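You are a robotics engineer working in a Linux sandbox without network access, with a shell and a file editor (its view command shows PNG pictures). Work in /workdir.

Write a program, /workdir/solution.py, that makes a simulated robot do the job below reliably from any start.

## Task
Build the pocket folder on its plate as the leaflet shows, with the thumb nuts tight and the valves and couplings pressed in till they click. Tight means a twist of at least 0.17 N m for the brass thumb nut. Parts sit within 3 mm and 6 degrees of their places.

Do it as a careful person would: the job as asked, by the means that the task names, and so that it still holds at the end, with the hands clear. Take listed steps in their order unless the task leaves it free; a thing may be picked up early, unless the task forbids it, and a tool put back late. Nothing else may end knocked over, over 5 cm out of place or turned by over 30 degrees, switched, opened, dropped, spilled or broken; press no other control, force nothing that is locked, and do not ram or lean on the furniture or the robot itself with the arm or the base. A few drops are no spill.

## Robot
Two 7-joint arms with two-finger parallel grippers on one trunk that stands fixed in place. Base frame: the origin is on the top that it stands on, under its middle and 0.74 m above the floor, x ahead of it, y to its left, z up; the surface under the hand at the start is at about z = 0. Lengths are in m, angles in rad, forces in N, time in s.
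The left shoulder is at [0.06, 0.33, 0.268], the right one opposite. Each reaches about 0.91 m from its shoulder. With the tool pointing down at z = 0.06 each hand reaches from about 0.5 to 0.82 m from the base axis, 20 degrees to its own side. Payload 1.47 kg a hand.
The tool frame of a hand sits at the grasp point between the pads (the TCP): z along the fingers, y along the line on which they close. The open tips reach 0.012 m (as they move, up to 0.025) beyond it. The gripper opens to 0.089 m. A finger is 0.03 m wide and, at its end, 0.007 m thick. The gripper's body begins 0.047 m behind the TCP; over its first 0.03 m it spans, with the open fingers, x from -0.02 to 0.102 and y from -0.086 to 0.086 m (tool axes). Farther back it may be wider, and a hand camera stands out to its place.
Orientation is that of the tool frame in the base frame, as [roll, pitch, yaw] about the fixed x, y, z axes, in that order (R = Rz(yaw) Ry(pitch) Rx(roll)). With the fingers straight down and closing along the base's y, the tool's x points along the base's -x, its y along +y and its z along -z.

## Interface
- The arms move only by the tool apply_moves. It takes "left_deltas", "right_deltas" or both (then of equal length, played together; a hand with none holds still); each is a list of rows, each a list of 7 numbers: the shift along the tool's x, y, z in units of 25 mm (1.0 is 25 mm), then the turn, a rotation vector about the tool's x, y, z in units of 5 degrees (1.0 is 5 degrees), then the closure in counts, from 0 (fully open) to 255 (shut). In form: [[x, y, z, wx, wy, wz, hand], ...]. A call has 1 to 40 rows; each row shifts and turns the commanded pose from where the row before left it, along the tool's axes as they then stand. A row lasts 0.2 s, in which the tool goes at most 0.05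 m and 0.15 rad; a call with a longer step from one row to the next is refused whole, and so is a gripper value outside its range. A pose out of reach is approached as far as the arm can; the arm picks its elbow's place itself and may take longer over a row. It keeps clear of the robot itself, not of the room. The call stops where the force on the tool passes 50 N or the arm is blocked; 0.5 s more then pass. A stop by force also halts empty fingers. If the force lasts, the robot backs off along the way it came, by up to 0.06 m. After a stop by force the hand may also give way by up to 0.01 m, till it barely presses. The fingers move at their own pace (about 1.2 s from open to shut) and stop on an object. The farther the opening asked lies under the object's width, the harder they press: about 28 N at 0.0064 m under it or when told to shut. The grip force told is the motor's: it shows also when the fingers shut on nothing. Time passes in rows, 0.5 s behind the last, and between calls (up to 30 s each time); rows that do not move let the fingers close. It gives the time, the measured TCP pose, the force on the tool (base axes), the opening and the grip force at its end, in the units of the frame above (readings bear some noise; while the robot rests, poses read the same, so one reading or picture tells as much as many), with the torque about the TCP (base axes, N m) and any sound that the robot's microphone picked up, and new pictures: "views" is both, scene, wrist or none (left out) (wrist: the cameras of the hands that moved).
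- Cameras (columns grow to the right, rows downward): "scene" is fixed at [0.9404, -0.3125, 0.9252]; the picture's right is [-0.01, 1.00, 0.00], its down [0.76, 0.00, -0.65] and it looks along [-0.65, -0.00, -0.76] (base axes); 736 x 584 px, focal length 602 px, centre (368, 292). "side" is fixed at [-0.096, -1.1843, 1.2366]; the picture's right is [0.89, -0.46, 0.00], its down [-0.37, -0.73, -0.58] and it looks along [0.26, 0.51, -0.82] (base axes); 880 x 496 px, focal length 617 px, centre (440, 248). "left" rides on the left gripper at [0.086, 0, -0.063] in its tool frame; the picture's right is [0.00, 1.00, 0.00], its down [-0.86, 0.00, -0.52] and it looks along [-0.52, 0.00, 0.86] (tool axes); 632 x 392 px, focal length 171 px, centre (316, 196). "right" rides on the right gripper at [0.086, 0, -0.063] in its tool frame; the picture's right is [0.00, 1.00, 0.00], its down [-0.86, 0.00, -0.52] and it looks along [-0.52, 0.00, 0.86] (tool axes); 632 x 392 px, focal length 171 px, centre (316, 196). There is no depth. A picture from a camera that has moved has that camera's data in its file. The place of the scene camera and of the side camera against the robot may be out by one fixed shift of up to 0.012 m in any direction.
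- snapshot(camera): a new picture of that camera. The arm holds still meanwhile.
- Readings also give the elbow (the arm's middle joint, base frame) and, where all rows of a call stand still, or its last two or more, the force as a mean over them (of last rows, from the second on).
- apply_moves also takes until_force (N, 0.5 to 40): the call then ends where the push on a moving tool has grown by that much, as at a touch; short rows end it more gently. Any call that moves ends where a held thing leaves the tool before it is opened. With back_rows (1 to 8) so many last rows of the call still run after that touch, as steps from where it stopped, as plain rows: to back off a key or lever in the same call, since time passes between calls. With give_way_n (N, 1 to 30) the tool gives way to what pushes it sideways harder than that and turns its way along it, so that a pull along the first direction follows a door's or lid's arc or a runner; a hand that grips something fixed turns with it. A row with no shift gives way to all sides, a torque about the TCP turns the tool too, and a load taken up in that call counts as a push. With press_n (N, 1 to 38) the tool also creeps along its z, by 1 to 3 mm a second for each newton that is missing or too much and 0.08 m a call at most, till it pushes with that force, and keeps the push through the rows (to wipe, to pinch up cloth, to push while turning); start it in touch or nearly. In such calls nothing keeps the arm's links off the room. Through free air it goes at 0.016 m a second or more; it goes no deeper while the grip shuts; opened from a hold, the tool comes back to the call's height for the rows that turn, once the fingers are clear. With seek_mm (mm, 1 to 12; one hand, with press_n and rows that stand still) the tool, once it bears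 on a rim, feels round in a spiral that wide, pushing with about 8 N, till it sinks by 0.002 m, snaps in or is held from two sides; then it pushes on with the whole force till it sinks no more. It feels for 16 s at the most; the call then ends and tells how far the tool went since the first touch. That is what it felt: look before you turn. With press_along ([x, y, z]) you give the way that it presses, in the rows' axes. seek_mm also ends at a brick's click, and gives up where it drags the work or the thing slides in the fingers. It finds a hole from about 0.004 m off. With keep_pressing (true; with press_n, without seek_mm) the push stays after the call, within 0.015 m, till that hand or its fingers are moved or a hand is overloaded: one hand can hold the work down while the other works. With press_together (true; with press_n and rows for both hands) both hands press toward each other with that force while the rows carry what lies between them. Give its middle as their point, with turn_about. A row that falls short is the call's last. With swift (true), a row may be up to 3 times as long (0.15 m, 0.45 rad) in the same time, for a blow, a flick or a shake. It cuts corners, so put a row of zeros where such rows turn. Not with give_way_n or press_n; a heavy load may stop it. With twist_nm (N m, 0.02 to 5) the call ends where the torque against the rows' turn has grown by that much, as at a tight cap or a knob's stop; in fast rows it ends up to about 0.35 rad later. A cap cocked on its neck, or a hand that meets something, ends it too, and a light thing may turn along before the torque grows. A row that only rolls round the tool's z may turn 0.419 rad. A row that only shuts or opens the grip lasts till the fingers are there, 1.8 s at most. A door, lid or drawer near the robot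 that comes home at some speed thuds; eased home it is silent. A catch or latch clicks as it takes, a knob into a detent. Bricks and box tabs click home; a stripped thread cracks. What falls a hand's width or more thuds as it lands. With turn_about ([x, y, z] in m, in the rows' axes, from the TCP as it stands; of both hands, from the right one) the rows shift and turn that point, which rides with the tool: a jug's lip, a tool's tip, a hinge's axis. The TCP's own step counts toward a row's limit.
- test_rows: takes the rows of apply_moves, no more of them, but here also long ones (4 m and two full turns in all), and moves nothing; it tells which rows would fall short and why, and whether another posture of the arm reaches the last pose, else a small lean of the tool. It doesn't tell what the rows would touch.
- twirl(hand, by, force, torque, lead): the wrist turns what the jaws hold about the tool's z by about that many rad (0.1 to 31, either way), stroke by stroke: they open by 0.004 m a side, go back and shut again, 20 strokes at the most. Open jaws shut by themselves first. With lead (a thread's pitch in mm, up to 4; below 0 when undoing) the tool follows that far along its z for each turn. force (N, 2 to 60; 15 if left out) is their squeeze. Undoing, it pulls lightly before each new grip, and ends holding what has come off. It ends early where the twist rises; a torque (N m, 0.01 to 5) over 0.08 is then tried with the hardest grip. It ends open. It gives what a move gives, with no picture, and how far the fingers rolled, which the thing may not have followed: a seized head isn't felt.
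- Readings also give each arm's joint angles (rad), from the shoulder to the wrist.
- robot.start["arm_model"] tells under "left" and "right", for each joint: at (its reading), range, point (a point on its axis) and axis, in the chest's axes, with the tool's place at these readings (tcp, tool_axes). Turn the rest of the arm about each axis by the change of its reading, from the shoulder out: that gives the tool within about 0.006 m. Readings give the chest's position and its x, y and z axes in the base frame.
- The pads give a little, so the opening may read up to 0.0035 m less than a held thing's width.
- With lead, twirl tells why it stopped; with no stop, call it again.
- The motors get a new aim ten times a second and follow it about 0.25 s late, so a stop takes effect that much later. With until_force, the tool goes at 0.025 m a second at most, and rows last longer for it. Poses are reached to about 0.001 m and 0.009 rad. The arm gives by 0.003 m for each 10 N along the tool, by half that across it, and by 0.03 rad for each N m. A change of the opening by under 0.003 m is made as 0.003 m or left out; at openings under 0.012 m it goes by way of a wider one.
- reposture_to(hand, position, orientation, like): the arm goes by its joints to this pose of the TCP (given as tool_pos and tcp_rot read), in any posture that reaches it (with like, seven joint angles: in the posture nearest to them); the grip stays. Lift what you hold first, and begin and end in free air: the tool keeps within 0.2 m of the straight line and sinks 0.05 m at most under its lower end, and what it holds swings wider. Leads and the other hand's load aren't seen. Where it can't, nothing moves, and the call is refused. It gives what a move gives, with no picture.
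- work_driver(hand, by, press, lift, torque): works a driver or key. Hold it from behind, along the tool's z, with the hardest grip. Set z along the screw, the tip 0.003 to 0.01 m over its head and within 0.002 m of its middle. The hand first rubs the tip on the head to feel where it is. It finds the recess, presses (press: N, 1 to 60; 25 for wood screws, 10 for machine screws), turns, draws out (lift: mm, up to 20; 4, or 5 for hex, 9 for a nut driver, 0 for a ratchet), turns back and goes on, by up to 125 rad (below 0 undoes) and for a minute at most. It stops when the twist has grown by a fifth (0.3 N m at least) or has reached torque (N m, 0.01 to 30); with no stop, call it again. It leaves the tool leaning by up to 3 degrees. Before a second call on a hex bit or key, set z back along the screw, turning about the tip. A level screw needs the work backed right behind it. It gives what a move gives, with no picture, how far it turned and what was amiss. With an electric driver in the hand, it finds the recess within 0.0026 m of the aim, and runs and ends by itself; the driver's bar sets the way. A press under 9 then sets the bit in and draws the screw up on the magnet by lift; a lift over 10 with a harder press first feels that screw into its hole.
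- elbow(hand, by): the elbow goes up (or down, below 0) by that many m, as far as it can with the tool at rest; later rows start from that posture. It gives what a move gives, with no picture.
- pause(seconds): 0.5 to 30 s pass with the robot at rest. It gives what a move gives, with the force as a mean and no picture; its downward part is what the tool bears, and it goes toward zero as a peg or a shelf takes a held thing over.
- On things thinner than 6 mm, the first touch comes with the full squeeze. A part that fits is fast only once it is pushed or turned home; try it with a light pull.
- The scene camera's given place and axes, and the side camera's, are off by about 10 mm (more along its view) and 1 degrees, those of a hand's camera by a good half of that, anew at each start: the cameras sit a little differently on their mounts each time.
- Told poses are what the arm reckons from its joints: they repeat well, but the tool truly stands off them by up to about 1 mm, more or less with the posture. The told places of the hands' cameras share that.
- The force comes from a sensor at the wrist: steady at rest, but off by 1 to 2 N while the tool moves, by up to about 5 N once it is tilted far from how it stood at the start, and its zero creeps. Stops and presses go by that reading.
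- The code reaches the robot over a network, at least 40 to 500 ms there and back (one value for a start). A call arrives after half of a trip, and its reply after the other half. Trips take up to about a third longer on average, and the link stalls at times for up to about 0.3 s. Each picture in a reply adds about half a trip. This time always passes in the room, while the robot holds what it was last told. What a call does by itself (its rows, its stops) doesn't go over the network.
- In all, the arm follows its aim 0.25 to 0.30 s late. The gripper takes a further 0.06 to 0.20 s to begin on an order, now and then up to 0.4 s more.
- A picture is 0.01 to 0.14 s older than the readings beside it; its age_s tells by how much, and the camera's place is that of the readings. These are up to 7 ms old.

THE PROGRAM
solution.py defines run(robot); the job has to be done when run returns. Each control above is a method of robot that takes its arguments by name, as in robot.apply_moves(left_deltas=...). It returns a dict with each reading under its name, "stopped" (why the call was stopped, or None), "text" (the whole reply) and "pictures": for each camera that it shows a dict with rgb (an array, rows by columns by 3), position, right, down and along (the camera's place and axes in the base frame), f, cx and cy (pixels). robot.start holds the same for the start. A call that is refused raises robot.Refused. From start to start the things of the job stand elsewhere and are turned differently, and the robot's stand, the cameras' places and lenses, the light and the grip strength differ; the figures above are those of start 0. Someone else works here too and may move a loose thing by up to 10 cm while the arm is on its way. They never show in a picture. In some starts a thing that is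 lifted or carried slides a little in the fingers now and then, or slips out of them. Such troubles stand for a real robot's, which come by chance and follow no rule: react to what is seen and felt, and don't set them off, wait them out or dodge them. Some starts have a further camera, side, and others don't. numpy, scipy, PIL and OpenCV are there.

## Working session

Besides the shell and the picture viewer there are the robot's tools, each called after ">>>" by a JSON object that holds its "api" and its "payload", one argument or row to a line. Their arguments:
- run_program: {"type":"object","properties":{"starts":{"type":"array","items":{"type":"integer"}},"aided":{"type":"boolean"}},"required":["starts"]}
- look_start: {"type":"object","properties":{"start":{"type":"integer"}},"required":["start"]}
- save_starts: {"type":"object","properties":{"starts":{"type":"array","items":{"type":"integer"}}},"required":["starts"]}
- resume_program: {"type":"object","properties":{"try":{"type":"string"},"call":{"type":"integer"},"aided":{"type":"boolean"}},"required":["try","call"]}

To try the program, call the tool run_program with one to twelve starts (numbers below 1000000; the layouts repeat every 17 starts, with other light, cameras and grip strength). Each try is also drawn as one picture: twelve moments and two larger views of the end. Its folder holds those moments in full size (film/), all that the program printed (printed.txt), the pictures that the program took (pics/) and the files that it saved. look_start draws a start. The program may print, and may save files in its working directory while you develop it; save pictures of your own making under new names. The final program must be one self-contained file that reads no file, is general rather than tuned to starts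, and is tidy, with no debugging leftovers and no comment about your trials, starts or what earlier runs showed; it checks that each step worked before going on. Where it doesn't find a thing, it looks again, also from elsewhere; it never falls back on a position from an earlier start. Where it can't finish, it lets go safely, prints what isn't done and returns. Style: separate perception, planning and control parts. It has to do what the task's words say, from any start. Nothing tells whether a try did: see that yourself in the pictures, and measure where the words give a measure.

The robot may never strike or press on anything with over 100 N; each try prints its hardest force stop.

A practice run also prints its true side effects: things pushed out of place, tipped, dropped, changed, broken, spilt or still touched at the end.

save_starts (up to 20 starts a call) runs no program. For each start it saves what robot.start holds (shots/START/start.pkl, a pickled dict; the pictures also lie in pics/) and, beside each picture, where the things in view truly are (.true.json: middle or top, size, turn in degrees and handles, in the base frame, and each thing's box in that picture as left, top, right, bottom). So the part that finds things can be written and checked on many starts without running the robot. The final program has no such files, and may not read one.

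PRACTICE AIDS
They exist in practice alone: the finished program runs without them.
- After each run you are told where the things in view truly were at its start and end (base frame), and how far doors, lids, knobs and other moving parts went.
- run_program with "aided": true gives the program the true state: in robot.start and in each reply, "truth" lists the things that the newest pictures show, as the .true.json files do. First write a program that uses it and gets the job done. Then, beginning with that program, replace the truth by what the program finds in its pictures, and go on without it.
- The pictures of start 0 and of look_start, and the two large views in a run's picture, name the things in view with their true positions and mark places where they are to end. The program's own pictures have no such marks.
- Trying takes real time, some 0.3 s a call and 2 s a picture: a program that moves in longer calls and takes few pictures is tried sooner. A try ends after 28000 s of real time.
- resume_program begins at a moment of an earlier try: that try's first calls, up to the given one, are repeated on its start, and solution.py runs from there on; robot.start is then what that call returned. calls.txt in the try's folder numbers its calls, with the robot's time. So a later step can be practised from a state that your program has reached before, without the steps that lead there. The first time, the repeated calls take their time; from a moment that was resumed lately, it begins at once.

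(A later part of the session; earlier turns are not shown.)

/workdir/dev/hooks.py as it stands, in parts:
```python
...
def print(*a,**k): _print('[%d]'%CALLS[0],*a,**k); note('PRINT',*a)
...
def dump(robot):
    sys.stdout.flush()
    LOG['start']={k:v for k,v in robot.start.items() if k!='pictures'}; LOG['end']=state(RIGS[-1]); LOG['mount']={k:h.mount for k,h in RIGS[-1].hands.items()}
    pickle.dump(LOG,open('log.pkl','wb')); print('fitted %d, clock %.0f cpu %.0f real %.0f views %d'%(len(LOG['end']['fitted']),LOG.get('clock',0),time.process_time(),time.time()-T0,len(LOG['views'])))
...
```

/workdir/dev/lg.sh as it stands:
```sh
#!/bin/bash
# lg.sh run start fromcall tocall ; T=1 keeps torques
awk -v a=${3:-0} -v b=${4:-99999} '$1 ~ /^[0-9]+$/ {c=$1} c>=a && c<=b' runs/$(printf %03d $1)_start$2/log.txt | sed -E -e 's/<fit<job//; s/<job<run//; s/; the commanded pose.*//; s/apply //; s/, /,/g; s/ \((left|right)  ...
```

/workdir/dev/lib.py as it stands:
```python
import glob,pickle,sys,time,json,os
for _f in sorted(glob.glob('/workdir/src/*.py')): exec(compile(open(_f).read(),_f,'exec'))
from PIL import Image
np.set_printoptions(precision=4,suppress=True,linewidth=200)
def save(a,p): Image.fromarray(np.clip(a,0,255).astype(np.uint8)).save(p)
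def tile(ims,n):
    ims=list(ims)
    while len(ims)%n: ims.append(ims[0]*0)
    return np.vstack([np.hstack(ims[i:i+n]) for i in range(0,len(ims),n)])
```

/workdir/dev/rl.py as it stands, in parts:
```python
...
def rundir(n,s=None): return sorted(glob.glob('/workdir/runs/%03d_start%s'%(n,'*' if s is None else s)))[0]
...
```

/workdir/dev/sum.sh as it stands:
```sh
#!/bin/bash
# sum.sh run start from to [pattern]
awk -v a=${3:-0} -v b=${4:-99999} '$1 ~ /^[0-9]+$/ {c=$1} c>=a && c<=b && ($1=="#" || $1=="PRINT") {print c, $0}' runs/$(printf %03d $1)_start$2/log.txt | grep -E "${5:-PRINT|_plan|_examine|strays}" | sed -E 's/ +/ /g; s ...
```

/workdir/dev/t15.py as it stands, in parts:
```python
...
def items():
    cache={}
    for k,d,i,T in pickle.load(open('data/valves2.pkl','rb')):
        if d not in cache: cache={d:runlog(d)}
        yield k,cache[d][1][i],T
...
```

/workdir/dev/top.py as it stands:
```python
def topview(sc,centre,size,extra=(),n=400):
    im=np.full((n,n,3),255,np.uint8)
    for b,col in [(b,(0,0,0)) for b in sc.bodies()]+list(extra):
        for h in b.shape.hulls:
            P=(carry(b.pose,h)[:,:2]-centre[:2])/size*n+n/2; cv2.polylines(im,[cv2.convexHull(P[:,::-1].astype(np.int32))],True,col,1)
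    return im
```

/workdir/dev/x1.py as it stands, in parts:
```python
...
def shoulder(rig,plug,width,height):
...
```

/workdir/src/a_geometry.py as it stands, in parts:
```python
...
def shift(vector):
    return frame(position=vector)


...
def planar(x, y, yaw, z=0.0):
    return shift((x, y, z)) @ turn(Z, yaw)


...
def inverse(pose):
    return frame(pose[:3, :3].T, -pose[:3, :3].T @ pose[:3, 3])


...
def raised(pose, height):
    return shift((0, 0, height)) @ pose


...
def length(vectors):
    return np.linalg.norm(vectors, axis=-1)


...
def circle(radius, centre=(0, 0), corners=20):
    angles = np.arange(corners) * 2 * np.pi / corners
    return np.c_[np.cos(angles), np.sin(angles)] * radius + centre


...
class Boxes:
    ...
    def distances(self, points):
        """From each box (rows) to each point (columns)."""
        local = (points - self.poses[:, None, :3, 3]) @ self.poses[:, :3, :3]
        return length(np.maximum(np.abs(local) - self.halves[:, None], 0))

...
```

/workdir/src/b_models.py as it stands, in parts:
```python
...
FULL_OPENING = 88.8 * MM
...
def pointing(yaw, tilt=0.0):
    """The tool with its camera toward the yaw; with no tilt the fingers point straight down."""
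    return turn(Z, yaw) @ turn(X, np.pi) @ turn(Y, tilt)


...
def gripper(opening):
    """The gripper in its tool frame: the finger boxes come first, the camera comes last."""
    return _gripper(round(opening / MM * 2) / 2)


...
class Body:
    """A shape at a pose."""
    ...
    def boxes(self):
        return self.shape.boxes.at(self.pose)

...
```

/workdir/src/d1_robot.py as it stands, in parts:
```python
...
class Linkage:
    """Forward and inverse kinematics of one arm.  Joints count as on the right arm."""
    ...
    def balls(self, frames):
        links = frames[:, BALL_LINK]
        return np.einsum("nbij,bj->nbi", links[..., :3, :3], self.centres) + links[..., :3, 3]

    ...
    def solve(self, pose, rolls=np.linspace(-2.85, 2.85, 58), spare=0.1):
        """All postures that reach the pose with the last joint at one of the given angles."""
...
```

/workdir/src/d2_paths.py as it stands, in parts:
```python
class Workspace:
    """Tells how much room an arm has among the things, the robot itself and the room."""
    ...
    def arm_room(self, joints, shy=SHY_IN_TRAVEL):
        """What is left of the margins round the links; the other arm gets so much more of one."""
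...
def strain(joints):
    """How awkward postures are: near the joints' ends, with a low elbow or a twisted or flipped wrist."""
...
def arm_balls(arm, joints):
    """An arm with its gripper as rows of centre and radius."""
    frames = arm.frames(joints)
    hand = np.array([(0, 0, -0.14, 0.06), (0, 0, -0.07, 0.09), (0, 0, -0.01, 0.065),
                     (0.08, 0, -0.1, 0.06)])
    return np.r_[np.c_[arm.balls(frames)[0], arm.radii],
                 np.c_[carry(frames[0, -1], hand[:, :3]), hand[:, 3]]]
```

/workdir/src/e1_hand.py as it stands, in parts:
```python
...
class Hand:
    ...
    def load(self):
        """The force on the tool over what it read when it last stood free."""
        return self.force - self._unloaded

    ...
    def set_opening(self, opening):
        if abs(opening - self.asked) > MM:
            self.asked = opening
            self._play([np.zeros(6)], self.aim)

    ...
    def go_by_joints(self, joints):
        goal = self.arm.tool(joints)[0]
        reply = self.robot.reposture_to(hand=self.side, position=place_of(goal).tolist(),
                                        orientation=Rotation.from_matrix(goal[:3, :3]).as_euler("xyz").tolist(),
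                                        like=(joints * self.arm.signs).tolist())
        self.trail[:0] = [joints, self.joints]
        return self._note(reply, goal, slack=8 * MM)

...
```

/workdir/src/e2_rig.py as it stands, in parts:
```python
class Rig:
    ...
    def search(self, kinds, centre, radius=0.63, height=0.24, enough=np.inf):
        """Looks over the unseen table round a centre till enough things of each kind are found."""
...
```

```bash
cd /workdir && W=420 dev/lg.sh 34 93 674 687; echo; W=150 dev/sum.sh 34 93 640 860 "_plan"; grep -h "short\|meet" runs/034_start93/log.txt | grep -v PRINT | sed -E 's/F \[.*w [0-9.]+//; s/; the commanded.*//' | awk 'NR%3==0' | cut -c1-260 | head -20
```

```text
674 1354s l lift<clear_hands<fit [184.7 292.5 112.6] F [-0.5,0.9,-1.4] w 0.0364
675 1357s l repos travel<look<look_at [174.9 301.9 113.3] F [-0.3,0.4,-1.4] w 0.0364 q [-2.007,1.213,1.81,2.789,-0.574,1.669,-0.089]
676 1360s l repos travel<look<look_at [221. 355.2 82.7] F [0.2,0.3,-1.4] w 0.0364 q [-2.307,0.852,1.553,2.693,-0.358,1.346,-2.227]
677 1362s l look<look_at<look_round [221. 355.1 82.7] F [0.2,0.1,-1.4] w 0.0364
678 snap left look<look_at<look_round view 76
 # search True lacks []
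 # _plan RELAY down [-0. -0. -1.] thumb nut left c19.3 tilt-30 op12 at [0.155 0.293 0.007] cpu 5.6
679 1373s l repos travel<arrive<_go_to [185.4 292.7 123.8] F [-0.7,0.9,-1.7] w 0.0364 q [-1.745,1.527,1.93,2.798,-0.738,1.881,1.168]
680 1375s l reach<arrive<_go_to [185. 292.6 91. ] F [-0.7,0.5,-1.3] w 0.0364
681 snap left _go_to<_take<fit view 77
 # confirm True ev 0.62 sup 146 [0.1547 0.2924 0.0069]
682 1377s l reach<_take<fit [185.1 292.5 91.1] F [-0.6,0.6,-1.4] w 0.0364
683 1379s l reach<_take<fit [168. 292.3 61.5] F [-0.5,0.8,-1.2] w 0.036 left hand out of reach,approached as far as the arm can: row 2 (row 2: the arm would meet the robot's body; short by 0.006 m and 0.0 rad)
684 1380s l reach<_take<fit [168.2 292.3 61.7] F [-0.6,0.9,-1.1] w 0.036 left hand out of reach,approached as far as the arm can: row 1 (row 1: the arm would meet the robot's body; short by 0.013 m and 0.0 rad)
685 1380s l reach<_take<fit [168.1 292.3 61.7] F [-0.6,1.0,-1.1] w 0.036 left hand out of reach,approached as far as the arm can: row 1 (row 1: the arm would meet the robot's body; short by 0.013 m and 0.0 rad)
686 1382s l _take<fit [186. 292.2 90.8] F [-0.9,1.1,-1.4] w 0.0364
PRINT thumb nut: the left hand fell short of its goal
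687 1383s l lift<clear_hands<fit [185.6 292.3 113.6] F [-0.5,0.9,-1.5] w 0.0364

644 _plan RELAY down [-. -. -1.] thumb nut left c12.4 tilt-30 op12 at [.155 .293 .007] cpu 5.3
659 _plan RELAY down [-. -. -1.] thumb nut left c15.8 tilt-30 op12 at [.154 .292 .007] cpu 5.7
678 _plan RELAY down [-. -. -1.] thumb nut left c19.3 tilt-30 op12 at [.155 .293 .007] cpu 5.6
691 _plan RELAY down [-. -. -1.] thumb nut left c12.7 tilt-30 op12 at [.154 .293 .007] cpu 5.7
703 _plan RELAY down [-. -. -1.] thumb nut left c16.7 tilt-30 op12 at [.155 .293 .007] cpu 5.4
715 _plan RELAY down [-. -. -1.] thumb nut left c12.5 tilt-30 op12 at [.155 .293 .007] cpu 5.5
727 _plan RELAY down [-. -. -1.] thumb nut left c16.5 tilt-30 op12 at [.155 .293 .007] cpu 5.5
739 _plan RELAY down [-. -. -1.] thumb nut left c22.8 tilt-30 op12 at [.155 .293 .007] cpu 5.4
754 _plan RELAY down [-. -. -1.] thumb nut left c18.1 tilt-30 op12 at [.155 .293 .007] cpu 5.7
766 _plan RELAY down [-. -. -1.] thumb nut left c22.1 tilt-30 op12 at [.155 .292 .007] cpu 5.7
778 _plan RELAY down [-. -. -1.] thumb nut left c18.1 tilt-30 op12 at [.155 .293 .007] cpu 5.6
790 _plan RELAY down [-. -. -1.] thumb nut left c22.1 tilt-30 op12 at [.155 .292 .007] cpu 5.5
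802 _plan RELAY down [-. -. -1.] thumb nut right c7.3 tilt-22 op12 at [.155 .293 .007] cpu 8.3
825 _plan thumb nut right c0.6 tilt-0 op12 at [.48 -.28 .007]
   # _plan short bar left c4.6 tilt45 op12 at [0.068 0.46  0.013]
267 519s r apply reach<_line_up<_install [227.5 262.  101.8] : the arm would meet the other arm; short by 0.006 m and 0.0 rad)
270 522s r apply lift<_put_away<clear_hands [227.5 262.1 101.7] : the arm would meet the other arm; short by 0.019 m and 0.0 rad)
306 591s r apply feel_round<_find_pins<_install [227.4 261.6  49.7]  (right hand): it sank and bears again, or is held from two sides
653 1311s l apply reach<_take<fit [168.7 291.5  61.9] : the arm would meet the robot's body; short by 0.013 m and 0.0 rad)
671 1351s l apply reach<_take<fit [168.6 292.5  62.8] : the arm would meet the robot's body; short by 0.013 m and 0.0 rad)
684 1380s l apply reach<_take<fit [168.2 292.3  61.7] : the arm would meet the robot's body; short by 0.013 m and 0.0 rad)
697 1408s l apply reach<_take<fit [168.6 291.5  61.9] : the arm would meet the robot's body; short by 0.013 m and 0.0 rad)
709 1436s l apply reach<_take<fit [168.1 292.7  61.6] : the arm would meet the robot's body; short by 0.013 m and 0.0 rad)
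721 1463s l apply reach<_take<fit [168.5 292.3  61.5] : the arm would meet the robot's body; short by 0.012 m and 0.0 rad)
733 1491s l apply reach<_take<fit [168.5 292.2  61.3] : the arm would meet the robot's body; short by 0.013 m and 0.0 rad)
748 1526s l apply reach<_take<fit [168.5 291.8  60.6] : the arm would meet the robot's body; short by 0.025 m and 0.0 rad)
760 1553s l apply reach<_take<fit [168.2 292.3  62.1] : the arm would meet the robot's body; short by 0.013 m and 0.0 rad)
772 1581s l apply reach<_take<fit [168.6 291.7  61.4] : the arm would meet the robot's body; short by 0.013 m and 0.0 rad)
784 1608s l apply reach<_take<fit [168.8 292.1  61.8] : the arm would meet the robot's body; short by 0.013 m and 0.0 rad)
796 1636s l apply reach<_take<fit [169.  292.2  60.6] : the arm would meet the robot's body; short by 0.012 m and 0.0 rad)
```

```bash
cd /workdir && grep -n "^def gripper" -B12 -A36 src/b_models.py && grep -n "FOOT" -A3 src/b_models.py && grep -n "def pointing" -A6 src/*.py && sed -n 75,110p src/e2_rig.py
```

```text
28-        shape.block(-15, 15, side * half, side * (half + 14), tip - 40, tip - 12)
29-    for side in (1, -1):
30-        shape.block(-18, 18, side * (half + 4), side * (half + 30), -47, tip - 34)
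31-    wide = max(54, half + 45)
32-    shape.block(-28, 28, -wide, wide, -80, -45)
33-    shape.block(-41, 41, -52, 52, -175, -80)
34-    shape.block(-66, -35, -20, 20, -119, -71)
35-    shape.block(35, 100, -12, 12, -168, -88)
36-    shape.block(-18, 18, -18, 18, -18, 18, at=shift((93, 0, -75)) @ turn(Y, -31 * DEG))
37-    return shape.done()
38-
39-
40:def gripper(opening):
41-    """The gripper in its tool frame: the finger boxes come first, the camera comes last."""
42-    return _gripper(round(opening / MM * 2) / 2)
43-
44-
45-# The plate's frame has x toward the leaflet and its origin on the table.
46-PLATE_TOP = 14
47-POCKET = mirrored([(88, 66), (-20, 60), (-50, 0)])
48-KNOB_X = 28.3
49-BAR_OFFSET, CYLINDER_SPAN = 21, 66
50-
51-
52-def _fold_frames():
53-    """For each folded edge of the pocket a frame at its middle, with y pointing outward."""
54-    frames = []
55-    for a, b in zip(POCKET, POCKET[1:]):
56-        frames.append(planar(*(a + b) / 2 * MM, heading(a - b), PLATE_TOP * MM))
57-    return frames
58-
59-
60-TEMPLATE_SEAT = planar(KNOB_X * MM, 0, 0, PLATE_TOP * MM)
61-BAR_SEATS = [fold @ shift((0, BAR_OFFSET * MM, 0)) for fold in _fold_frames()]
62-CYLINDER_SEATS = [seat @ planar(0, CYLINDER_SPAN * MM, -90 * DEG) for seat in BAR_SEATS]
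63-BAR_HOLES = (32, 20, 20, 32)
64-MANIFOLD_SEAT = planar(124 * MM, 0, -90 * DEG, PLATE_TOP * MM)
65-NUT_SEAT = shift((0, 0, 30 * MM))
66-VALVE_SEAT = shift((33 * MM, 0, 30 * MM))
67-RED_SEAT, GREEN_SEAT = shift((-20 * MM, 0, 22 * MM)), shift((20 * MM, 0, 22 * MM))
68-
69-
70-UNDERSIDE = turn(X, np.pi)
71-
72-
73-def _plate():
74-    shape = Shape(4).prism(rectangle(-149, 149, -184, 184), 0, PLATE_TOP, rims=(0, 0))
75-    shape.mark(mirrored([(88.2, 66.25), (-20.2, 60.2), (-50.35, 0)]), PLATE_TOP, 2, painted=True)
76-    pins = [((64, y), 3, 9) for y in (36, -36)] + [((124, 48), 3, 15), ((124, -48), 4.5, 15)]
197:PLATE, LEAFLET, FOOT, MAST_FOOT = _plate(), _leaflet(), _foot(), _mast_foot()
198-SURROUNDINGS = _surroundings()
199-
200-
src/b_models.py:12:def pointing(yaw, tilt=0.0):
src/b_models.py-13-    """The tool with its camera toward the yaw; with no tilt the fingers point straight down."""
src/b_models.py-14-    return turn(Z, yaw) @ turn(X, np.pi) @ turn(Y, tilt)
src/b_models.py-15-
src/b_models.py-16-
src/b_models.py-17-def tip_reach(opening):
src/b_models.py-18-    """How far the fingertips reach beyond the TCP; they swing on 55 mm links."""
        if not hand.arm.alike(hand.joints, parked):
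            self.travel(hand, [parked])

    def use(self, side):
        """Gives a hand, with the other one out of its way."""
        self.park(self.hands[OTHER[side]])
        self.active = side
        return self.hands[side]

    def view(self, hand):
        other = self.hands[OTHER[hand.side]]
        own = arm_balls(hand.arm, hand.joints)[np.flatnonzero(BALL_LINK < 5)]
        balls = np.vstack([MAST_BALLS, own, arm_balls(other.arm, other.joints)])
        return View(hand.picture(), hand.pose, hand.opening, balls, hand.correction)

    def look(self, side, spot, distance, yaws=ALL_YAWS, tilts=LOOKING_TILTS, overhead=False):
        """A view of a spot from about that far, or None where the arm can't get there."""
        hand = self.hands[side]
        goals = self.planner.lookouts(side, hand.opening, hand.mount, np.asarray(spot, float),
                                      distance, hand.joints, yaws, tilts, overhead)
        try:
            if goals:
                self.travel(self.use(side), goals)
                hand.move(hand.aim)
                return self.view(hand)
        except Setback as setback:
            print(f"no view: {setback}")
        return None

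    def look_at(self, spot, distance, **options):
        """A view of a spot with whichever hand can take it, or None."""
        side = self.planner.nearer_side(spot + 0.05 * SIDES[self.active] * Y)
        for side, farther in itertools.product((side, OTHER[side]), (1, 1.25)):
            view = self.look(side, spot, distance * farther, **options)
            if view:
                return view
```

```bash
cd /workdir && sed -n 20,28p src/b_models.py && grep -n "def _foot" -A16 src/b_models.py && cat > solution.py <<'E'
exec(open('/workdir/dev/lib.py').read())
import re
def run(robot):
    rig=Rig(robot); R=rig.hands['right']; Lh=rig.hands['left']; OUT=[]
    def post(h,pose):
        P=h.arm.solve(pose); return P[strain(P).argmin()]
    def parkp(side): return post(rig.hands[side],planar(*rig.hands[side].arm.shoulder[:2],SIDES[side]*90*DEG)@shift((0.37,0,0.38))@pointing(0))
    R.go_by_joints(parkp('right'))
    def probe(h,foot,az,z,yaw,tilt,r0=0.25,step=0.004,tag=''):
        out=np.array([np.cos(az),np.sin(az),0]); P0=shift(foot+r0*out+z*Z)@pointing(az+yaw,tilt)
        rows=[]; pose=h.aim
        for G in [raised(P0,0.05),P0]+[shift(-out*step*(i+1))@P0 for i in range(38)]:
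            d=inverse(pose)@G; rows.append(np.r_[d[:3,3]/0.025,Rotation.from_matrix(d[:3,:3]).as_rotvec()/(5*DEG),np.clip(255*(1-h.asked/FULL_OPENING),0,255)].tolist()); pose=G
        t=robot.test_rows(**{h.side+'_deltas':rows})['text']
        OUT.append(dict(side=h.side,foot=foot,az=az,z=z,yaw=yaw,tilt=tilt,op=h.opening,r0=r0,step=step,text=t,joints=h.joints,other=rig.hands[OTHER[h.side]].joints))
        if len(OUT)<3: print(t[:700])
    def go(h,pose):
        try: h.go_by_joints(post(h,pose)); return True
        except Exception as e: print('no',str(e)[:80]); return False
    foot=R.arm.shoulder*(1,1,0)
    go(Lh,shift((0.3,0,0.32))@pointing(0))
    for op in (0.042,0.088,0.0):
        Lh.set_opening(op)
        for az in ((60,30,90) if op==0.042 else (60,)):
            for yaw in (-90,-45,0,45,90,135,180,225) if az==60 else (0,90):
                out=np.array([np.cos(az*DEG),np.sin(az*DEG),0])
                if not go(Lh,shift(foot+0.27*out+0.25*Z)@pointing((az+yaw)*DEG)): continue
                for z in (0.02,0.035,0.05,0.07,0.1,0.15):
                    for tilt in ((0,30,-30) if op==0.042 and az==60 and yaw%90==0 else (0,)):
                        probe(Lh,foot,az*DEG,z,yaw*DEG,tilt*DEG)
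    pickle.dump(OUT,open('probe.pkl','wb'))
E
```

```text
@functools.lru_cache(maxsize=None)
def _gripper(opening_mm):
    half, tip = opening_mm / 2, tip_reach(opening_mm * MM) / MM
    shape = Shape()
    for side in (1, -1):
        shape.block(-15, 15, side * half, side * (half + 7), tip - 12, tip)
        shape.block(-15, 15, side * half, side * (half + 14), tip - 40, tip - 12)
172:def _foot():
173-    """The flange on which an arm stands, with its plugs."""
174-    shape = Shape().block(-92, -40, -28, 28, 15, 56)
175-    for angle in range(0, 180, 30):
176-        shape.block(-63, 63, -17, 17, 0, 11, at=turn(Z, angle * DEG))
177-    return shape.done()
178-
179-
180-def _mast_foot():
181-    """The foot of the mast between the arms, with its motor and bracket."""
182-    shape = Shape().block(-32, 32, -32, 32, 40, 88).block(-110, 71, -24, 24, 88, 108)
183-    for angle in range(0, 180, 30):
184-        shape.block(-47, 47, -12.5, 12.5, 0, 40, at=turn(Z, angle * DEG))
185-    return shape.done()
186-
187-
188-def _surroundings():
```

>>> {"api": "run_program", "payload": {
  "starts": [95]
}}

```text
start 95: the program ran to its end; ended at 117 s after 249 calls; force stops 0; side effects: none; picture: runs/035_start95/film.png
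truly, at the start (base frame, m): pocket template middle [0.466, 0.436, 0.013], turned 157.0 degrees; long folding bar middle [0.263, 0.385, 0.014], turned -53.0 degrees; air cylinder middle [0.354, -0.361, 0.015], turned -177.0 degrees; short folding bar middle [0.339, 0.599, 0.014], turned 114.0 degrees; air cylinder middle [0.054, -0.12, 0.015], turned -132.0 degrees; short folding bar middle [0.027, 0.142, 0.014], turned -23.0 degrees; air cylinder middle [0.105, -0.202, 0.015], turned 76.0 degrees; long folding bar middle [0.125, 0.462, 0.014], turned -143.0 degrees; air cylinder middle [0.228, -0.264, 0.015], turned -153.0 degrees; air manifold middle [0.24, 0.573, 0.011], turned 121.0 degrees; brass thumb nut middle [0.47, -0.036, 0.007], turned -164.0 degrees; throttle valve middle [0.474, -0.16, 0.007], turned 40.0 degrees; brass thumb nut middle [0.238, -0.129, 0.007], turned 3.0 degrees; throttle valve middle [0.375, -0.096, 0.007], turned -178.0 degrees; brass thumb nut middle [0.471, -0.091, 0.007], turned 174.0 degrees; throttle valve middle [0.175, -0.41, 0.007], turned -66.0 degrees
truly, at the end (base frame, m): pocket template middle [0.466, 0.436, 0.013], turned 157.0 degrees; long folding bar middle [0.263, 0.385, 0.014], turned -53.0 degrees; air cylinder middle [0.354, -0.361, 0.015], turned -177.0 degrees; short folding bar middle [0.339, 0.599, 0.014], turned 114.0 degrees; air cylinder middle [0.054, -0.12, 0.015], turned -132.0 degrees; short folding bar middle [0.027, 0.142, 0.014], turned -23.0 degrees; air cylinder middle [0.105, -0.202, 0.015], turned 76.0 degrees; long folding bar middle [0.125, 0.462, 0.014], turned -143.0 degrees; air cylinder middle [0.228, -0.264, 0.015], turned -153.0 degrees; air manifold middle [0.24, 0.573, 0.011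], turned 121.0 degrees; brass thumb nut middle [0.47, -0.036, 0.007], turned -164.0 degrees; throttle valve middle [0.474, -0.16, 0.007], turned 40.0 degrees; brass thumb nut middle [0.238, -0.129, 0.007], turned 3.0 degrees; throttle valve middle [0.375, -0.096, 0.007], turned -178.0 degrees; brass thumb nut middle [0.471, -0.091, 0.007], turned 174.0 degrees; throttle valve middle [0.175, -0.41, 0.007], turned -66.0 degrees
left hand would fall short: row 29, 30, 31, 32, 33, 34, 35, 36, 37, 38, 39, 40 (row 29: the arm would meet the robot's body; short by 0.005 m and 0.0 rad; no clear posture reaches the last pose from here)
left hand would fall short: row 31, 32, 33, 34, 35, 36, 37, 38, 39, 40 (row 31: the arm would meet the robot's body; short by 0.004 m and 0.0 rad; no clear posture reaches the last pose from here)
```

```bash
cd /workdir && cat > dev/t42.py <<'E'
exec(open('/workdir/dev/lib.py').read())
import re,collections
P=pickle.load(open(sys.argv[1]+'/probe.pkl','rb')); T=collections.OrderedDict()
def parse(p):
    m=re.search(r'\(row (\d+): ([^;]*); short by ([\d.]+)',p['text'])
    if not m: return None,'-'
    why=m[2]; w='B' if 'body' in why else 'O' if 'other' in why else 'S' if 'itself' in why else '?'+why[:20]
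    return p['r0']-p['step']*(int(m[1])-2)+p['step']/2,w
for p in P:
    r,w=parse(p); T.setdefault((p['side'][0],round(p['op']*1000),round(p['az']/DEG),round(p['yaw']/DEG),round(p['tilt']/DEG)),[]).append('%4s%s'%('%.0f'%(r*1000) if r else '',w))
if __name__=='__main__':
    for k,v in T.items(): print(k,*v)
E
python dev/t42.py runs/035_start95
```

```text
('l', 42, 60, -90, 0)  144B  144B  136O  148O  152O  152O
('l', 42, 60, -90, 30)  136B  136B  132B  128B  128B  136O
('l', 42, 60, -90, -30)  144B  144B  144B  132B  132O  144O
('l', 42, 60, -45, 0)  116B  116O  132O  144O  148O  152O
('l', 42, 60, 0, 0)  116B  116O  136O  148O  152O  152O
('l', 42, 60, 0, 30)  256O  256O  256O  256O  256O  256O
('l', 42, 60, 0, -30)     -     -  100B  100B  100B     -
('l', 42, 60, 45, 0)  108B  116O  136O  148O  148O  152O
('l', 42, 60, 90, 0)  144B  144B  136O  148O  152O  152O
('l', 42, 60, 90, 30)  144B  144B  144B  132B  132B  140O
('l', 42, 60, 90, -30)  136B  136B  132B  128B  128B  136O
('l', 42, 60, 135, 0)  124B  120O  132O  148O  152O  152O
('l', 42, 60, 180, 0)  172B  172B  172B  172B  176O  160O
('l', 42, 60, 180, 30)  112B  112B  116B  120O  116O  120O
('l', 42, 60, 180, -30)  256O  256O  256O  256O  256O  256O
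('l', 42, 60, 225, 0)  132B  120O  132O  148O  152O  152O
('l', 42, 30, 0, 0)  140O  148O  160O  172O  176O  176O
('l', 42, 30, 90, 0)  148B  148O  160O  172O  176O  176O
('l', 42, 90, 0, 0)  252B  120B  120B  124O  132O  144O
('l', 42, 90, 90, 0)  136B  136B  132B  132B  132O  148O
('l', 88, 60, -90, 0)  160B  152B  148B  148O  152O  152O
('l', 88, 60, -45, 0)  124B  124B  132O  148O  148O  152O
('l', 88, 60, 0, 0)  116B  116O  136O  148O  152O  152O
('l', 88, 60, 45, 0)  108B  116O  136O  148O  148O  152O
('l', 88, 60, 90, 0)  160B  152B  148B  148O  152O  152O
('l', 88, 60, 135, 0)  124B  124B  132O  148O  152O  152O
('l', 88, 60, 180, 0)  172B  172B  172B  172B  176O  160O
('l', 88, 60, 225, 0)  132B  116O  132O  148O  152O  152O
('l', 0, 60, -90, 0)  124B  124B  136O  148O  152O  152O
('l', 0, 60, -45, 0)  116B  116O  132O  148O  148O  152O
('l', 0, 60, 0, 0)  116B  116O  136O  148O  152O  152O
('l', 0, 60, 45, 0)  108B  116O  136O  148O  148O  152O
('l', 0, 60, 90, 0)  124B  124O  136O  148O  152O  152O
('l', 0, 60, 135, 0)  124B  120O  132O  148O  152O  152O
('l', 0, 60, 180, 0)  172B  172B  172B  172B  176O  160O
('l', 0, 60, 225, 0)  132B  116O  132O  148O  152O  152O
```

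```bash
cd /workdir && python - <<'E'
s=open('solution.py').read()
a=s.index("    for op in (0.042")
s=s[:a]+'''    Lh.set_opening(0.0)
    for az in (-20,0,20,40,60,80,100,120,140):
        out=np.array([np.cos(az*DEG),np.sin(az*DEG),0])
        if not go(Lh,shift(foot+0.22*out+0.25*Z)@pointing((az+180)*DEG,50*DEG)): continue
        for z in (0.015,0.03,0.045,0.06,0.075,0.09,0.105,0.12,0.135,0.15,0.17):
            probe(Lh,foot,az*DEG,z,180*DEG,55*DEG,r0=0.135,step=0.0025)
    pickle.dump(OUT,open('probe.pkl','wb'))
'''
open('solution.py','w').write(s.replace("if len(OUT)<3: print(t[:700])",""))
E
cp solution.py dev/probe_guard.py
```

```text
(no output)
```

>>> {"api": "run_program", "payload": {
  "starts": [95]
}}

```text
start 95: the program ran to its end; ended at 28 s after 54 calls; force stops 0; side effects: none; picture: runs/036_start95/film.png
truly, at the start (base frame, m): pocket template middle [0.466, 0.436, 0.013], turned 157.0 degrees; long folding bar middle [0.263, 0.385, 0.014], turned -53.0 degrees; air cylinder middle [0.354, -0.361, 0.015], turned -177.0 degrees; short folding bar middle [0.339, 0.599, 0.014], turned 114.0 degrees; air cylinder middle [0.054, -0.12, 0.015], turned -132.0 degrees; short folding bar middle [0.027, 0.142, 0.014], turned -23.0 degrees; air cylinder middle [0.105, -0.202, 0.015], turned 76.0 degrees; long folding bar middle [0.125, 0.462, 0.014], turned -143.0 degrees; air cylinder middle [0.228, -0.264, 0.015], turned -153.0 degrees; air manifold middle [0.24, 0.573, 0.011], turned 121.0 degrees; brass thumb nut middle [0.47, -0.036, 0.007], turned -164.0 degrees; throttle valve middle [0.474, -0.16, 0.007], turned 40.0 degrees; brass thumb nut middle [0.238, -0.129, 0.007], turned 3.0 degrees; throttle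 valve middle [0.375, -0.096, 0.007], turned -178.0 degrees; brass thumb nut middle [0.471, -0.091, 0.007], turned 174.0 degrees; throttle valve middle [0.175, -0.41, 0.007], turned -66.0 degrees
truly, at the end (base frame, m): pocket template middle [0.466, 0.436, 0.013], turned 157.0 degrees; long folding bar middle [0.263, 0.385, 0.014], turned -53.0 degrees; air cylinder middle [0.354, -0.361, 0.015], turned -177.0 degrees; short folding bar middle [0.339, 0.599, 0.014], turned 114.0 degrees; air cylinder middle [0.054, -0.12, 0.015], turned -132.0 degrees; short folding bar middle [0.027, 0.142, 0.014], turned -23.0 degrees; air cylinder middle [0.105, -0.202, 0.015], turned 76.0 degrees; long folding bar middle [0.125, 0.462, 0.014], turned -143.0 degrees; air cylinder middle [0.228, -0.264, 0.015], turned -153.0 degrees; air manifold middle [0.24, 0.573, 0.011], turned 121.0 degrees; brass thumb nut middle [0.47, -0.036, 0.007], turned -164.0 degrees; throttle valve middle [0.474, -0.16, 0.007], turned 40.0 degrees; brass thumb nut middle [0.238, -0.129, 0.007], turned 3.0 degrees; throttle valve middle [0.375, -0.096, 0.007], turned -178.0 degrees; brass thumb nut middle [0.471, -0.091, 0.007], turned 174.0 degrees; throttle valve middle [0.175, -0.41, 0.007], turned -66.0 degrees
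no attempt to get argmin of an empty sequence
no attempt to get argmin of an empty sequence
no it found no way there; nothing moved
no it found no way there; nothing moved
no it found no way there; nothing moved
```

```bash
cd /workdir && python dev/t42.py runs/036_start95
```

```text
('l', 0, 20, 180, 55)   79B  101B  109B  109B  109B  109B   99O  104O  109O  116O  139O
('l', 0, 40, 180, 55)   76B   99B  106B  106B  106B  106B   96B   94B   94B   94B   99O
('l', 0, 60, 180, 55)   71B   94B  101B  101B  101B  101B   91B   89B   89B   89B   89O
('l', 0, 80, 180, 55)   66B   86B   94B   94B   94B   94B   89B   89B   89B   89B   89O
```

```bash
cd /workdir && cat > dev/t43.py <<'E'
exec(open('/workdir/dev/rl.py').read())
import re
from scipy.optimize import minimize
L=pickle.load(open(rundir(34,95)+'/log.pkl','rb')); arms={s:Linkage(s,L['start']) for s in SIDES}
P=sum((pickle.load(open(rundir(n)+'/probe.pkl','rb')) for n in (35,36)),[])
D=[]
for p in P:
    m=re.search(r'\(row (\d+): ([^;]*); short by ([\d.]+)',p['text'])
    if not m or int(m[1])<3: continue
    r=p['r0']-p['step']*(int(m[1])-2)+p['step']/2; az=p['az']
    pose=shift(p['foot']+r*np.array([np.cos(az),np.sin(az),0])+p['z']*Z)@pointing(az+p['yaw'],p['tilt'])
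    D.append(('body' in m[2],pose,p,r))
foot=P[0]['foot']
def parts(pose,op,balls):
    return (gripper(op).boxes.at(pose).distances(balls[:,:3])-balls[:,3]).min(1)
def guard(x):
    cx,rho,b,z0,R=x
    ring=np.c_[circle(rho,(cx,0),16),np.full(16,z0),np.full(16,b)]
    col=np.array([(0,0,z,R) for z in (48,78,108,138)])
    return np.vstack([ring,col])*MM+np.r_[foot,0]
def res(x): 
    g=guard(x); return np.array([parts(pose,p['op'],g).min()/MM if B else min(parts(pose,p['op'],g).min()/MM,0) for B,pose,p,r in D])
if __name__=='__main__':
    o=minimize(lambda x:np.sqrt(res(x)**2+4).sum(),[18,39,25,60,60],method='Nelder-Mead',options=dict(maxfev=400)); print(o.x.round(1))
    g=guard(o.x); import collections; T=collections.OrderedDict()
    for (B,pose,p,r) in D:
        d=parts(pose,p['op'],g)
        if B: s='B%+.0f/%d'%(d.min()/MM,d.argmin())
        else:
            arm=arms['left']; sp=Workspace(arm,arm_balls(arms['right'],p['other']),Body(FOOT,planar(5,5,0)).boxes,0,p['op']); J=arm.solve(pose); J=J[length(J-p['joints']).argmin()]
            s='O%+.0f'%(sp.arm_room(J,sp.SHY_AT_WORK)[0]/MM)
        T.setdefault((round(p['op']*1000),round(p['az']/DEG),round(p['yaw']/DEG),round(p['tilt']/DEG)),[]).append(s)
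    for k,v in T.items(): print(*k,':',*v)
E
OMP_NUM_THREADS=1 python dev/t43.py
```

```text
[15.3 52.7 19.9 55.8 55. ]
42 60 -90 0 : B+0/6 B+10/6 O+4 O+13 O+4 O-6
42 60 -90 30 : B-2/6 B+5/4 B+3/4 B+7/6 B+8/6 O+10
42 60 -90 -30 : B-1/6 B+4/6 B+13/6 B+7/4 O-8 O-13
42 60 -45 0 : B-11/6 O-15 O+1 O+9 O+0 O-2
42 60 0 0 : B-5/8 O-16 O+4 O+13 O+4 O-2
42 60 0 -30 : B+4/0 B-3/0 B+15/0
42 60 45 0 : B-12/7 O-56 O-64 O-56 O-50 O-40
42 60 90 0 : B+0/6 B+10/6 O+4 O+13 O+4 O-6
42 60 90 30 : B-1/6 B+4/6 B+13/6 B+7/5 B+12/6 O-17
42 60 90 -30 : B-2/6 B+5/5 B+3/5 B+7/6 B+8/6 O+10
42 60 135 0 : B-11/6 O-11 O+1 O+13 O+4 O-2
42 60 180 0 : B-1/10 B-0/10 B-0/10 B+1/10 O-3 O-16
42 60 180 30 : B-4/10 B-4/10 B+0/10 O-6 O-5 O-15
42 60 225 0 : B-1/10 O-11 O+1 O+6 O-13 O-23
42 30 0 0 : O-8 O-4 O+2 O+4 O+2 O-1
42 30 90 0 : B-1/6 O-4 O+2 O+4 O+2 O-6
42 90 0 0 : B-1/8 B-1/8 O-43 O-52 O-57
42 90 90 0 : B-0/6 B+10/6 B+9/5 B+11/6 O-9 O-8
88 60 -90 0 : B-6/6 B-2/4 B+1/4 O-7 O-3 O-6
88 60 -45 0 : B-11/4 B-11/4 O-1 O+12 O+0 O-2
88 60 0 0 : B-5/8 O-16 O+4 O+13 O+4 O-2
88 60 45 0 : B-12/7 O-56 O-64 O-56 O-50 O-40
88 60 90 0 : B-6/6 B-2/5 B+1/5 O-7 O-3 O-6
88 60 135 0 : B-11/5 B-11/5 O-1 O+12 O+4 O-2
88 60 180 0 : B-1/10 B-0/10 B-0/10 B+1/10 O-3 O-16
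88 60 225 0 : B-1/10 O-15 O-1 O+6 O-13 O-23
0 60 -90 0 : B-6/6 B+6/6 O+12 O+13 O+4 O-6
0 60 -45 0 : B-9/6 O-15 O+1 O+13 O+0 O-2
0 60 0 0 : B-5/8 O-16 O+4 O+13 O+4 O-2
0 60 45 0 : B-12/7 O-56 O-64 O-56 O-50 O-40
0 60 90 0 : B-6/6 O+4 O+12 O+13 O+4 O-6
0 60 135 0 : B-5/6 O-11 O+1 O+13 O+4 O-2
0 60 180 0 : B-1/10 B-0/10 B-0/10 B+1/10 O-3 O-16
0 60 225 0 : B-1/10 O-15 O+1 O+6 O-13 O-23
0 20 180 55 : B+2/5 B+6/2 B-2/2 B-7/2 B+1/2 B+10/2 O-3 O-10 O-13 O-12
0 40 180 55 : B+2/5 B+6/2 B-2/2 B-6/2 B+1/2 B+10/2 B+11/2 B+11/0 B+10/0 B+11/0 O-17
0 60 180 55 : B-0/0 B+6/2 B-2/2 B-7/2 B+1/2 B+9/2 B+8/0 B+6/0 B+5/0 B+6/0 O-5
0 80 180 55 : B-4/0 B+4/3 B-4/2 B-9/2 B-1/2 B+7/2 B+5/2 B+6/0 B+5/2 B+6/0 O-5
```

```bash
cd /workdir && cat > dev/t44.py <<'E'
__name__='x'
exec(open('/workdir/dev/t43.py').read())
def guard(x):
    cx,rho,b,z0,z1,R=x
    ring=[np.c_[circle(rho,(cx,0),14),np.full(14,z),np.full(14,b)] for z in (z0,z1)]
    col=np.array([(0,0,z,R) for z in (108,123,138)])
    return np.vstack(ring+[col])*MM+np.r_[foot,0]
def loss(x):
    r=res(x); return (np.where(r>0,6*r,np.sqrt(r*r+1))).sum()
o=minimize(loss,[16,50,20,50,72,62],method='Nelder-Mead',options=dict(maxfev=700)); print(o.x.round(1))
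g=guard(o.x); import collections; T=collections.OrderedDict()
for (B,pose,p,r) in D:
    d=parts(pose,p['op'],g)
    if B: T.setdefault((round(p['op']*1000),round(p['az']/DEG),round(p['yaw']/DEG),round(p['tilt']/DEG)),[]).append('%+.0f/%d'%(d.min()/MM,d.argmin()))
print(' | '.join(' '.join(map(str,[*k,':',*v])) for k,v in T.items()))
E
OMP_NUM_THREADS=1 python dev/t44.py
```

```text
[15.2 51.1 19.8 46.6 76.8 65.4]
42 60 -90 0 : +0/6 +0/6 | 42 60 -90 30 : -6/6 -4/6 +1/6 -3/6 -2/6 | 42 60 -90 -30 : +0/6 +0/6 +3/6 +1/6 | 42 60 -45 0 : -20/6 | 42 60 0 0 : -15/8 | 42 60 0 -30 : -0/0 +0/0 +0/0 | 42 60 45 0 : -22/7 | 42 60 90 0 : +0/6 +0/6 | 42 60 90 30 : +0/6 +0/6 +3/6 +1/6 +2/6 | 42 60 90 -30 : -6/6 -4/6 +1/6 -3/6 -2/6 | 42 60 135 0 : -16/6 | 42 60 180 0 : -11/10 -11/10 -11/10 -10/10 | 42 60 180 30 : -15/10 -14/10 -10/10 | 42 60 225 0 : -9/10 | 42 30 90 0 : -2/6 | 42 90 0 0 : -11/8 -11/8 | 42 90 90 0 : +0/6 +1/6 +1/6 +1/6 | 88 60 -90 0 : -7/6 -14/6 -6/6 | 88 60 -45 0 : -20/6 -17/6 | 88 60 0 0 : -15/8 | 88 60 45 0 : -22/7 | 88 60 90 0 : -7/6 -14/6 -6/6 | 88 60 135 0 : -20/6 -17/6 | 88 60 180 0 : -11/10 -11/10 -11/10 -10/10 | 88 60 225 0 : -9/10 | 0 60 -90 0 : -8/6 -8/6 | 0 60 -45 0 : -18/6 | 0 60 0 0 : -15/8 | 0 60 45 0 : -22/7 | 0 60 90 0 : -8/6 | 0 60 135 0 : -12/6 | 0 60 180 0 : -11/10 -11/10 -11/10 -10/10 | 0 60 225 0 : -9/10 | 0 20 180 55 : -3/5 -1/2 -4/2 -1/2 -4/2 -1/2 | 0 40 180 55 : -5/10 -0/0 -4/0 +0/0 -3/0 -0/0 +0/0 +0/0 +0/0 +1/0 | 0 60 180 55 : -10/10 +0/0 -3/0 +0/0 -3/0 +0/0 -2/0 -5/0 -5/0 -4/0 | 0 80 180 55 : -15/10 -2/3 -4/0 -0/2 -4/0 -1/2 -5/2 -5/2 -5/2 -4/0
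```

```bash
cd /workdir && cat dev/p3.py; echo ----; cat dev/t34.py; ls data | head -40 | tr '\n' ' '; for d in runs/*; do [ -f $d/log.pkl ] && echo -n "$(basename $d | sed 's/_start/:/') "; done
```

```text
# offline planning over surveyed worlds
exec(open('/workdir/dev/rl.py').read())
def tdesc(p): return 'None' if not p else '%s c%.1f tilt%.0f op%.0f at %s'%(p.station.side,p.cost,np.degrees(np.arcsin(p.station.approach.pose[2,0])),(p.station.approach.opening-(p.grip.width if hasattr(p,'grip') else 0))/MM,np.round(p.thing.middle,3))
ORDER_=[(TEMPLATE,None,TEMPLATE_SEAT)]+[(k,None,s) for k,s in zip((LONG_BAR,SHORT_BAR,SHORT_BAR,LONG_BAR),BAR_SEATS)]+[(CYLINDER,None,s) for s in CYLINDER_SEATS]+[(NUT,5+i,NUT_SEAT) for i in range(4)]+[(VALVE,5+i,VALVE_SEAT) for i in range(4)]+[(MANIFOLD,None,MANIFOLD_SEAT),(RED_COUPLING,17,RED_SEAT),(GREEN_COUPLING,17,GREEN_SEAT)]
def world(d):
    L=pickle.load(open(d+'/log.pkl','rb')); sts=[v['state'] for v in L['views'] if '_take' in v['tag']]; sc,arms=scene_of(L,sts[0] if sts else L['end'])
    pl=Planner(sc,arms,{s:np.array([0,0,0,1.5,0,1.5,0.]) for s in SIDES}); pl.choose_parking(); pl.floor=PARTS_HEIGHT; return sc,pl
def relocate(pl,p):
    kind=p.thing.kind; pl.scene.loose.remove(p.thing)
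    for lee in (0,DROP,2*DROP):
        st=pl.placings(p.station.side,Thing(kind,inverse(p.grip.tool)),p.grip.width,[raised(g,lee) for g in p.goals],p.station.joints)
        if st: break
    t=Thing(kind,unspun(kind,st[0].approach.pose@inverse(p.grip.tool)))
    if t.lean<65*DEG: t.pose=planar(*t.middle[:2],heading(t.pose[:3,1])-np.pi/2)@kind.resting(kind.down)
    p.thing.pose=raised(t.pose,-t.floor); pl.scene.loose.append(p.thing)
if __name__=='__main__':
  for d in sys.argv[1:]:
    sc,pl=world(d); post=dict(pl.parked); T0=time.time(); k=d[-2:]; rel=0
    for kind,base,seat in ORDER_:
        S=(sc.plate if base is None else sc.fitted[base]).pose@seat; goals=spins(kind,S); t=time.time(); txt=''; p=None
        things=sc.sure(kind)
        if not things: txt='missing'
        else:
            for _ in range(4):
                p=pl.next_move(things,goals,post)
                if isinstance(p,Shove):
                    txt+='SHOVE %s %s -> '%(tdesc(p),np.round(p.way,3)); p.thing.pose=shift(p.way)@p.thing.pose; continue
                if not p or p.goals is goals: break
                rel+=1; txt+='RELAY '+tdesc(p)+' -> '; relocate(pl,p)
            if p: txt+=tdesc(p); sc.loose.remove(p.thing); post=dict(pl.parked); post[p.station.side]=p.station.joints
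            else: txt+='NO PLAN '+str([np.round(t_.middle,3) for t_ in things]); sc.loose.remove(things[0])
        sc.fitted.append(Thing(kind,S))
        if kind is NUT:
            o=pl.turnings(sc.fitted[-1],post)
            if not o or o[0][1]<0.7: txt+=' NO GOOD TURN '+str([(s.side,round(s.cost,1),r) for s,r in o[:2]])
        if os.environ.get('V') or 'NO' in txt or (p and p.cost>8) or time.time()-t>20: print(k,kind.name,txt,'%.1fs'%(time.time()-t),flush=True)
    print(k,'relays',rel,'total %.0f'%(time.time()-T0),flush=True)
----
exec(open('/workdir/dev/p3.py').read().split("if __name__")[0]); exec(open('/workdir/dev/top.py').read())
rnd=np.random.default_rng(int(sys.argv[1])); dirs=[l.split()[1] for l in open('/tmp/lay.txt')]; ims=[]; W={}
for it in range(int(sys.argv[2])):
    d=dirs[rnd.integers(17)]; sc,pl=world(d); sc.loose=[t for k in KINDS for t in sc.sure(k)]; n=rnd.integers(1,20)
    for kind,base,seat in ORDER_[:n+1]:
        S=(sc.plate if base is None else sc.fitted[base]).pose@seat; sc.fitted.append(Thing(kind,S)); sc.loose=[t for t in sc.loose if t not in sc.sure(kind)[:1] and not (t.kind is kind and sc.wanted(kind)==0)]
    sc.fitted.pop(); goals=spins(kind,S); sc.loose=[t for t in sc.loose if t.kind is not kind]
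    faces=list(kind.likely_faces)
    if 'bar' in kind.name: faces=[-Z,Y,np.array([0,-.89,.455]),unit([0.45 if 'long' in kind.name else 0.67,0,1])]
    if kind in PLUGS: faces=[X,X,X,Z]
    while 1:
        down=faces[rnd.integers(len(faces))]; on=rnd.random()<0.45
        p=carry(sc.plate.pose,rnd.uniform(-1,1,3)*((0.14,0.17,0) if on else (0.22,0.45,0)))
        t=Thing(kind,unspun(kind,planar(p[0],p[1],rnd.uniform(0,7),floor_at(sc.plate,p))@kind.resting(down)),support=99); t.inspected=True
        if t.boxes.at(shift(0.5*MM*Z)).gaps(sc.obstacles(),MM).min()>0 and t.middle[0]>0.03: break
    sc.loose.append(t); post=dict(pl.parked); t0=time.time(); txt='%s %s %s %s: '%(d[-2:],kind.name,np.round(down,1),'plate' if t.floor>0.01 else 'table'); first=topview(sc,t.middle,0.25,[(t,(255,0,0))],200)
    for _ in range(6):
        p=pl.next_move([t],goals,post)
        if isinstance(p,Shove): txt+='SHOVE '; t.pose=shift(p.way)@t.pose; continue
        if not p or p.goals is goals: break
        relocate(pl,p); txt+='%s c%.0f '%(np.round(t.down,1),p.cost)
    ok=bool(p) and getattr(p,'goals',0) is goals
    print(txt.replace('. ',' ').replace('  ',' '),'ok' if ok else 'FAIL %s'%np.round(t.middle,2),'%.0fs'%(time.time()-t0),flush=True)
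    if not ok: ims.append(first)
if ims: save(tile(ims,5),'pics/f%s.png'%sys.argv[1])
17.pkl 18.pkl 19.pkl 20.pkl 21.pkl 22.pkl 23.pkl 24.pkl 25.pkl 26.pkl 27.pkl 28.pkl 29.pkl 30.pkl 31.pkl 32.pkl 33.pkl all.pkl cal.pkl couplings.pkl det17.pkl det18.pkl det19.pkl det20.pkl det21.pkl det22.pkl det23.pkl det24.pkl det25.pkl det26.pkl det27.pkl det28.pkl det29.pkl det30.pkl det31.pkl det32.pkl det33.pkl leaf.pkl truth.pkl valves.pkl 004:3 005:3 007:3 008:3 009:3 010:3 013:17 013:18 013:19 013:20 014:21 014:22 014:23 014:24 014:25 014:26 014:27 014:28 014:29 014:30 014:31 014:32 015:33 016:20 017:20 018:34 018:35 018:36 018:37 018:38 018:39 018:40 018:41 018:42 019:36 019:37 020:34 020:37 021:36 021:37 021:40 022:34 022:37 023:43 023:44 023:45 023:46 023:47 023:48 023:49 023:50 025:43 025:44 025:45 025:46 025:47 025:48 026:46 027:46 028:44 029:36 029:43 029:44 029:45 029:46 029:47 029:48 029:53 030:54 030:55 030:56 030:58 030:59 030:61 030:63 030:66 031:71 031:73 031:78 031:80 032:85 032:86 032:87 032:88 032:89 032:90 034:93 034:95 
```

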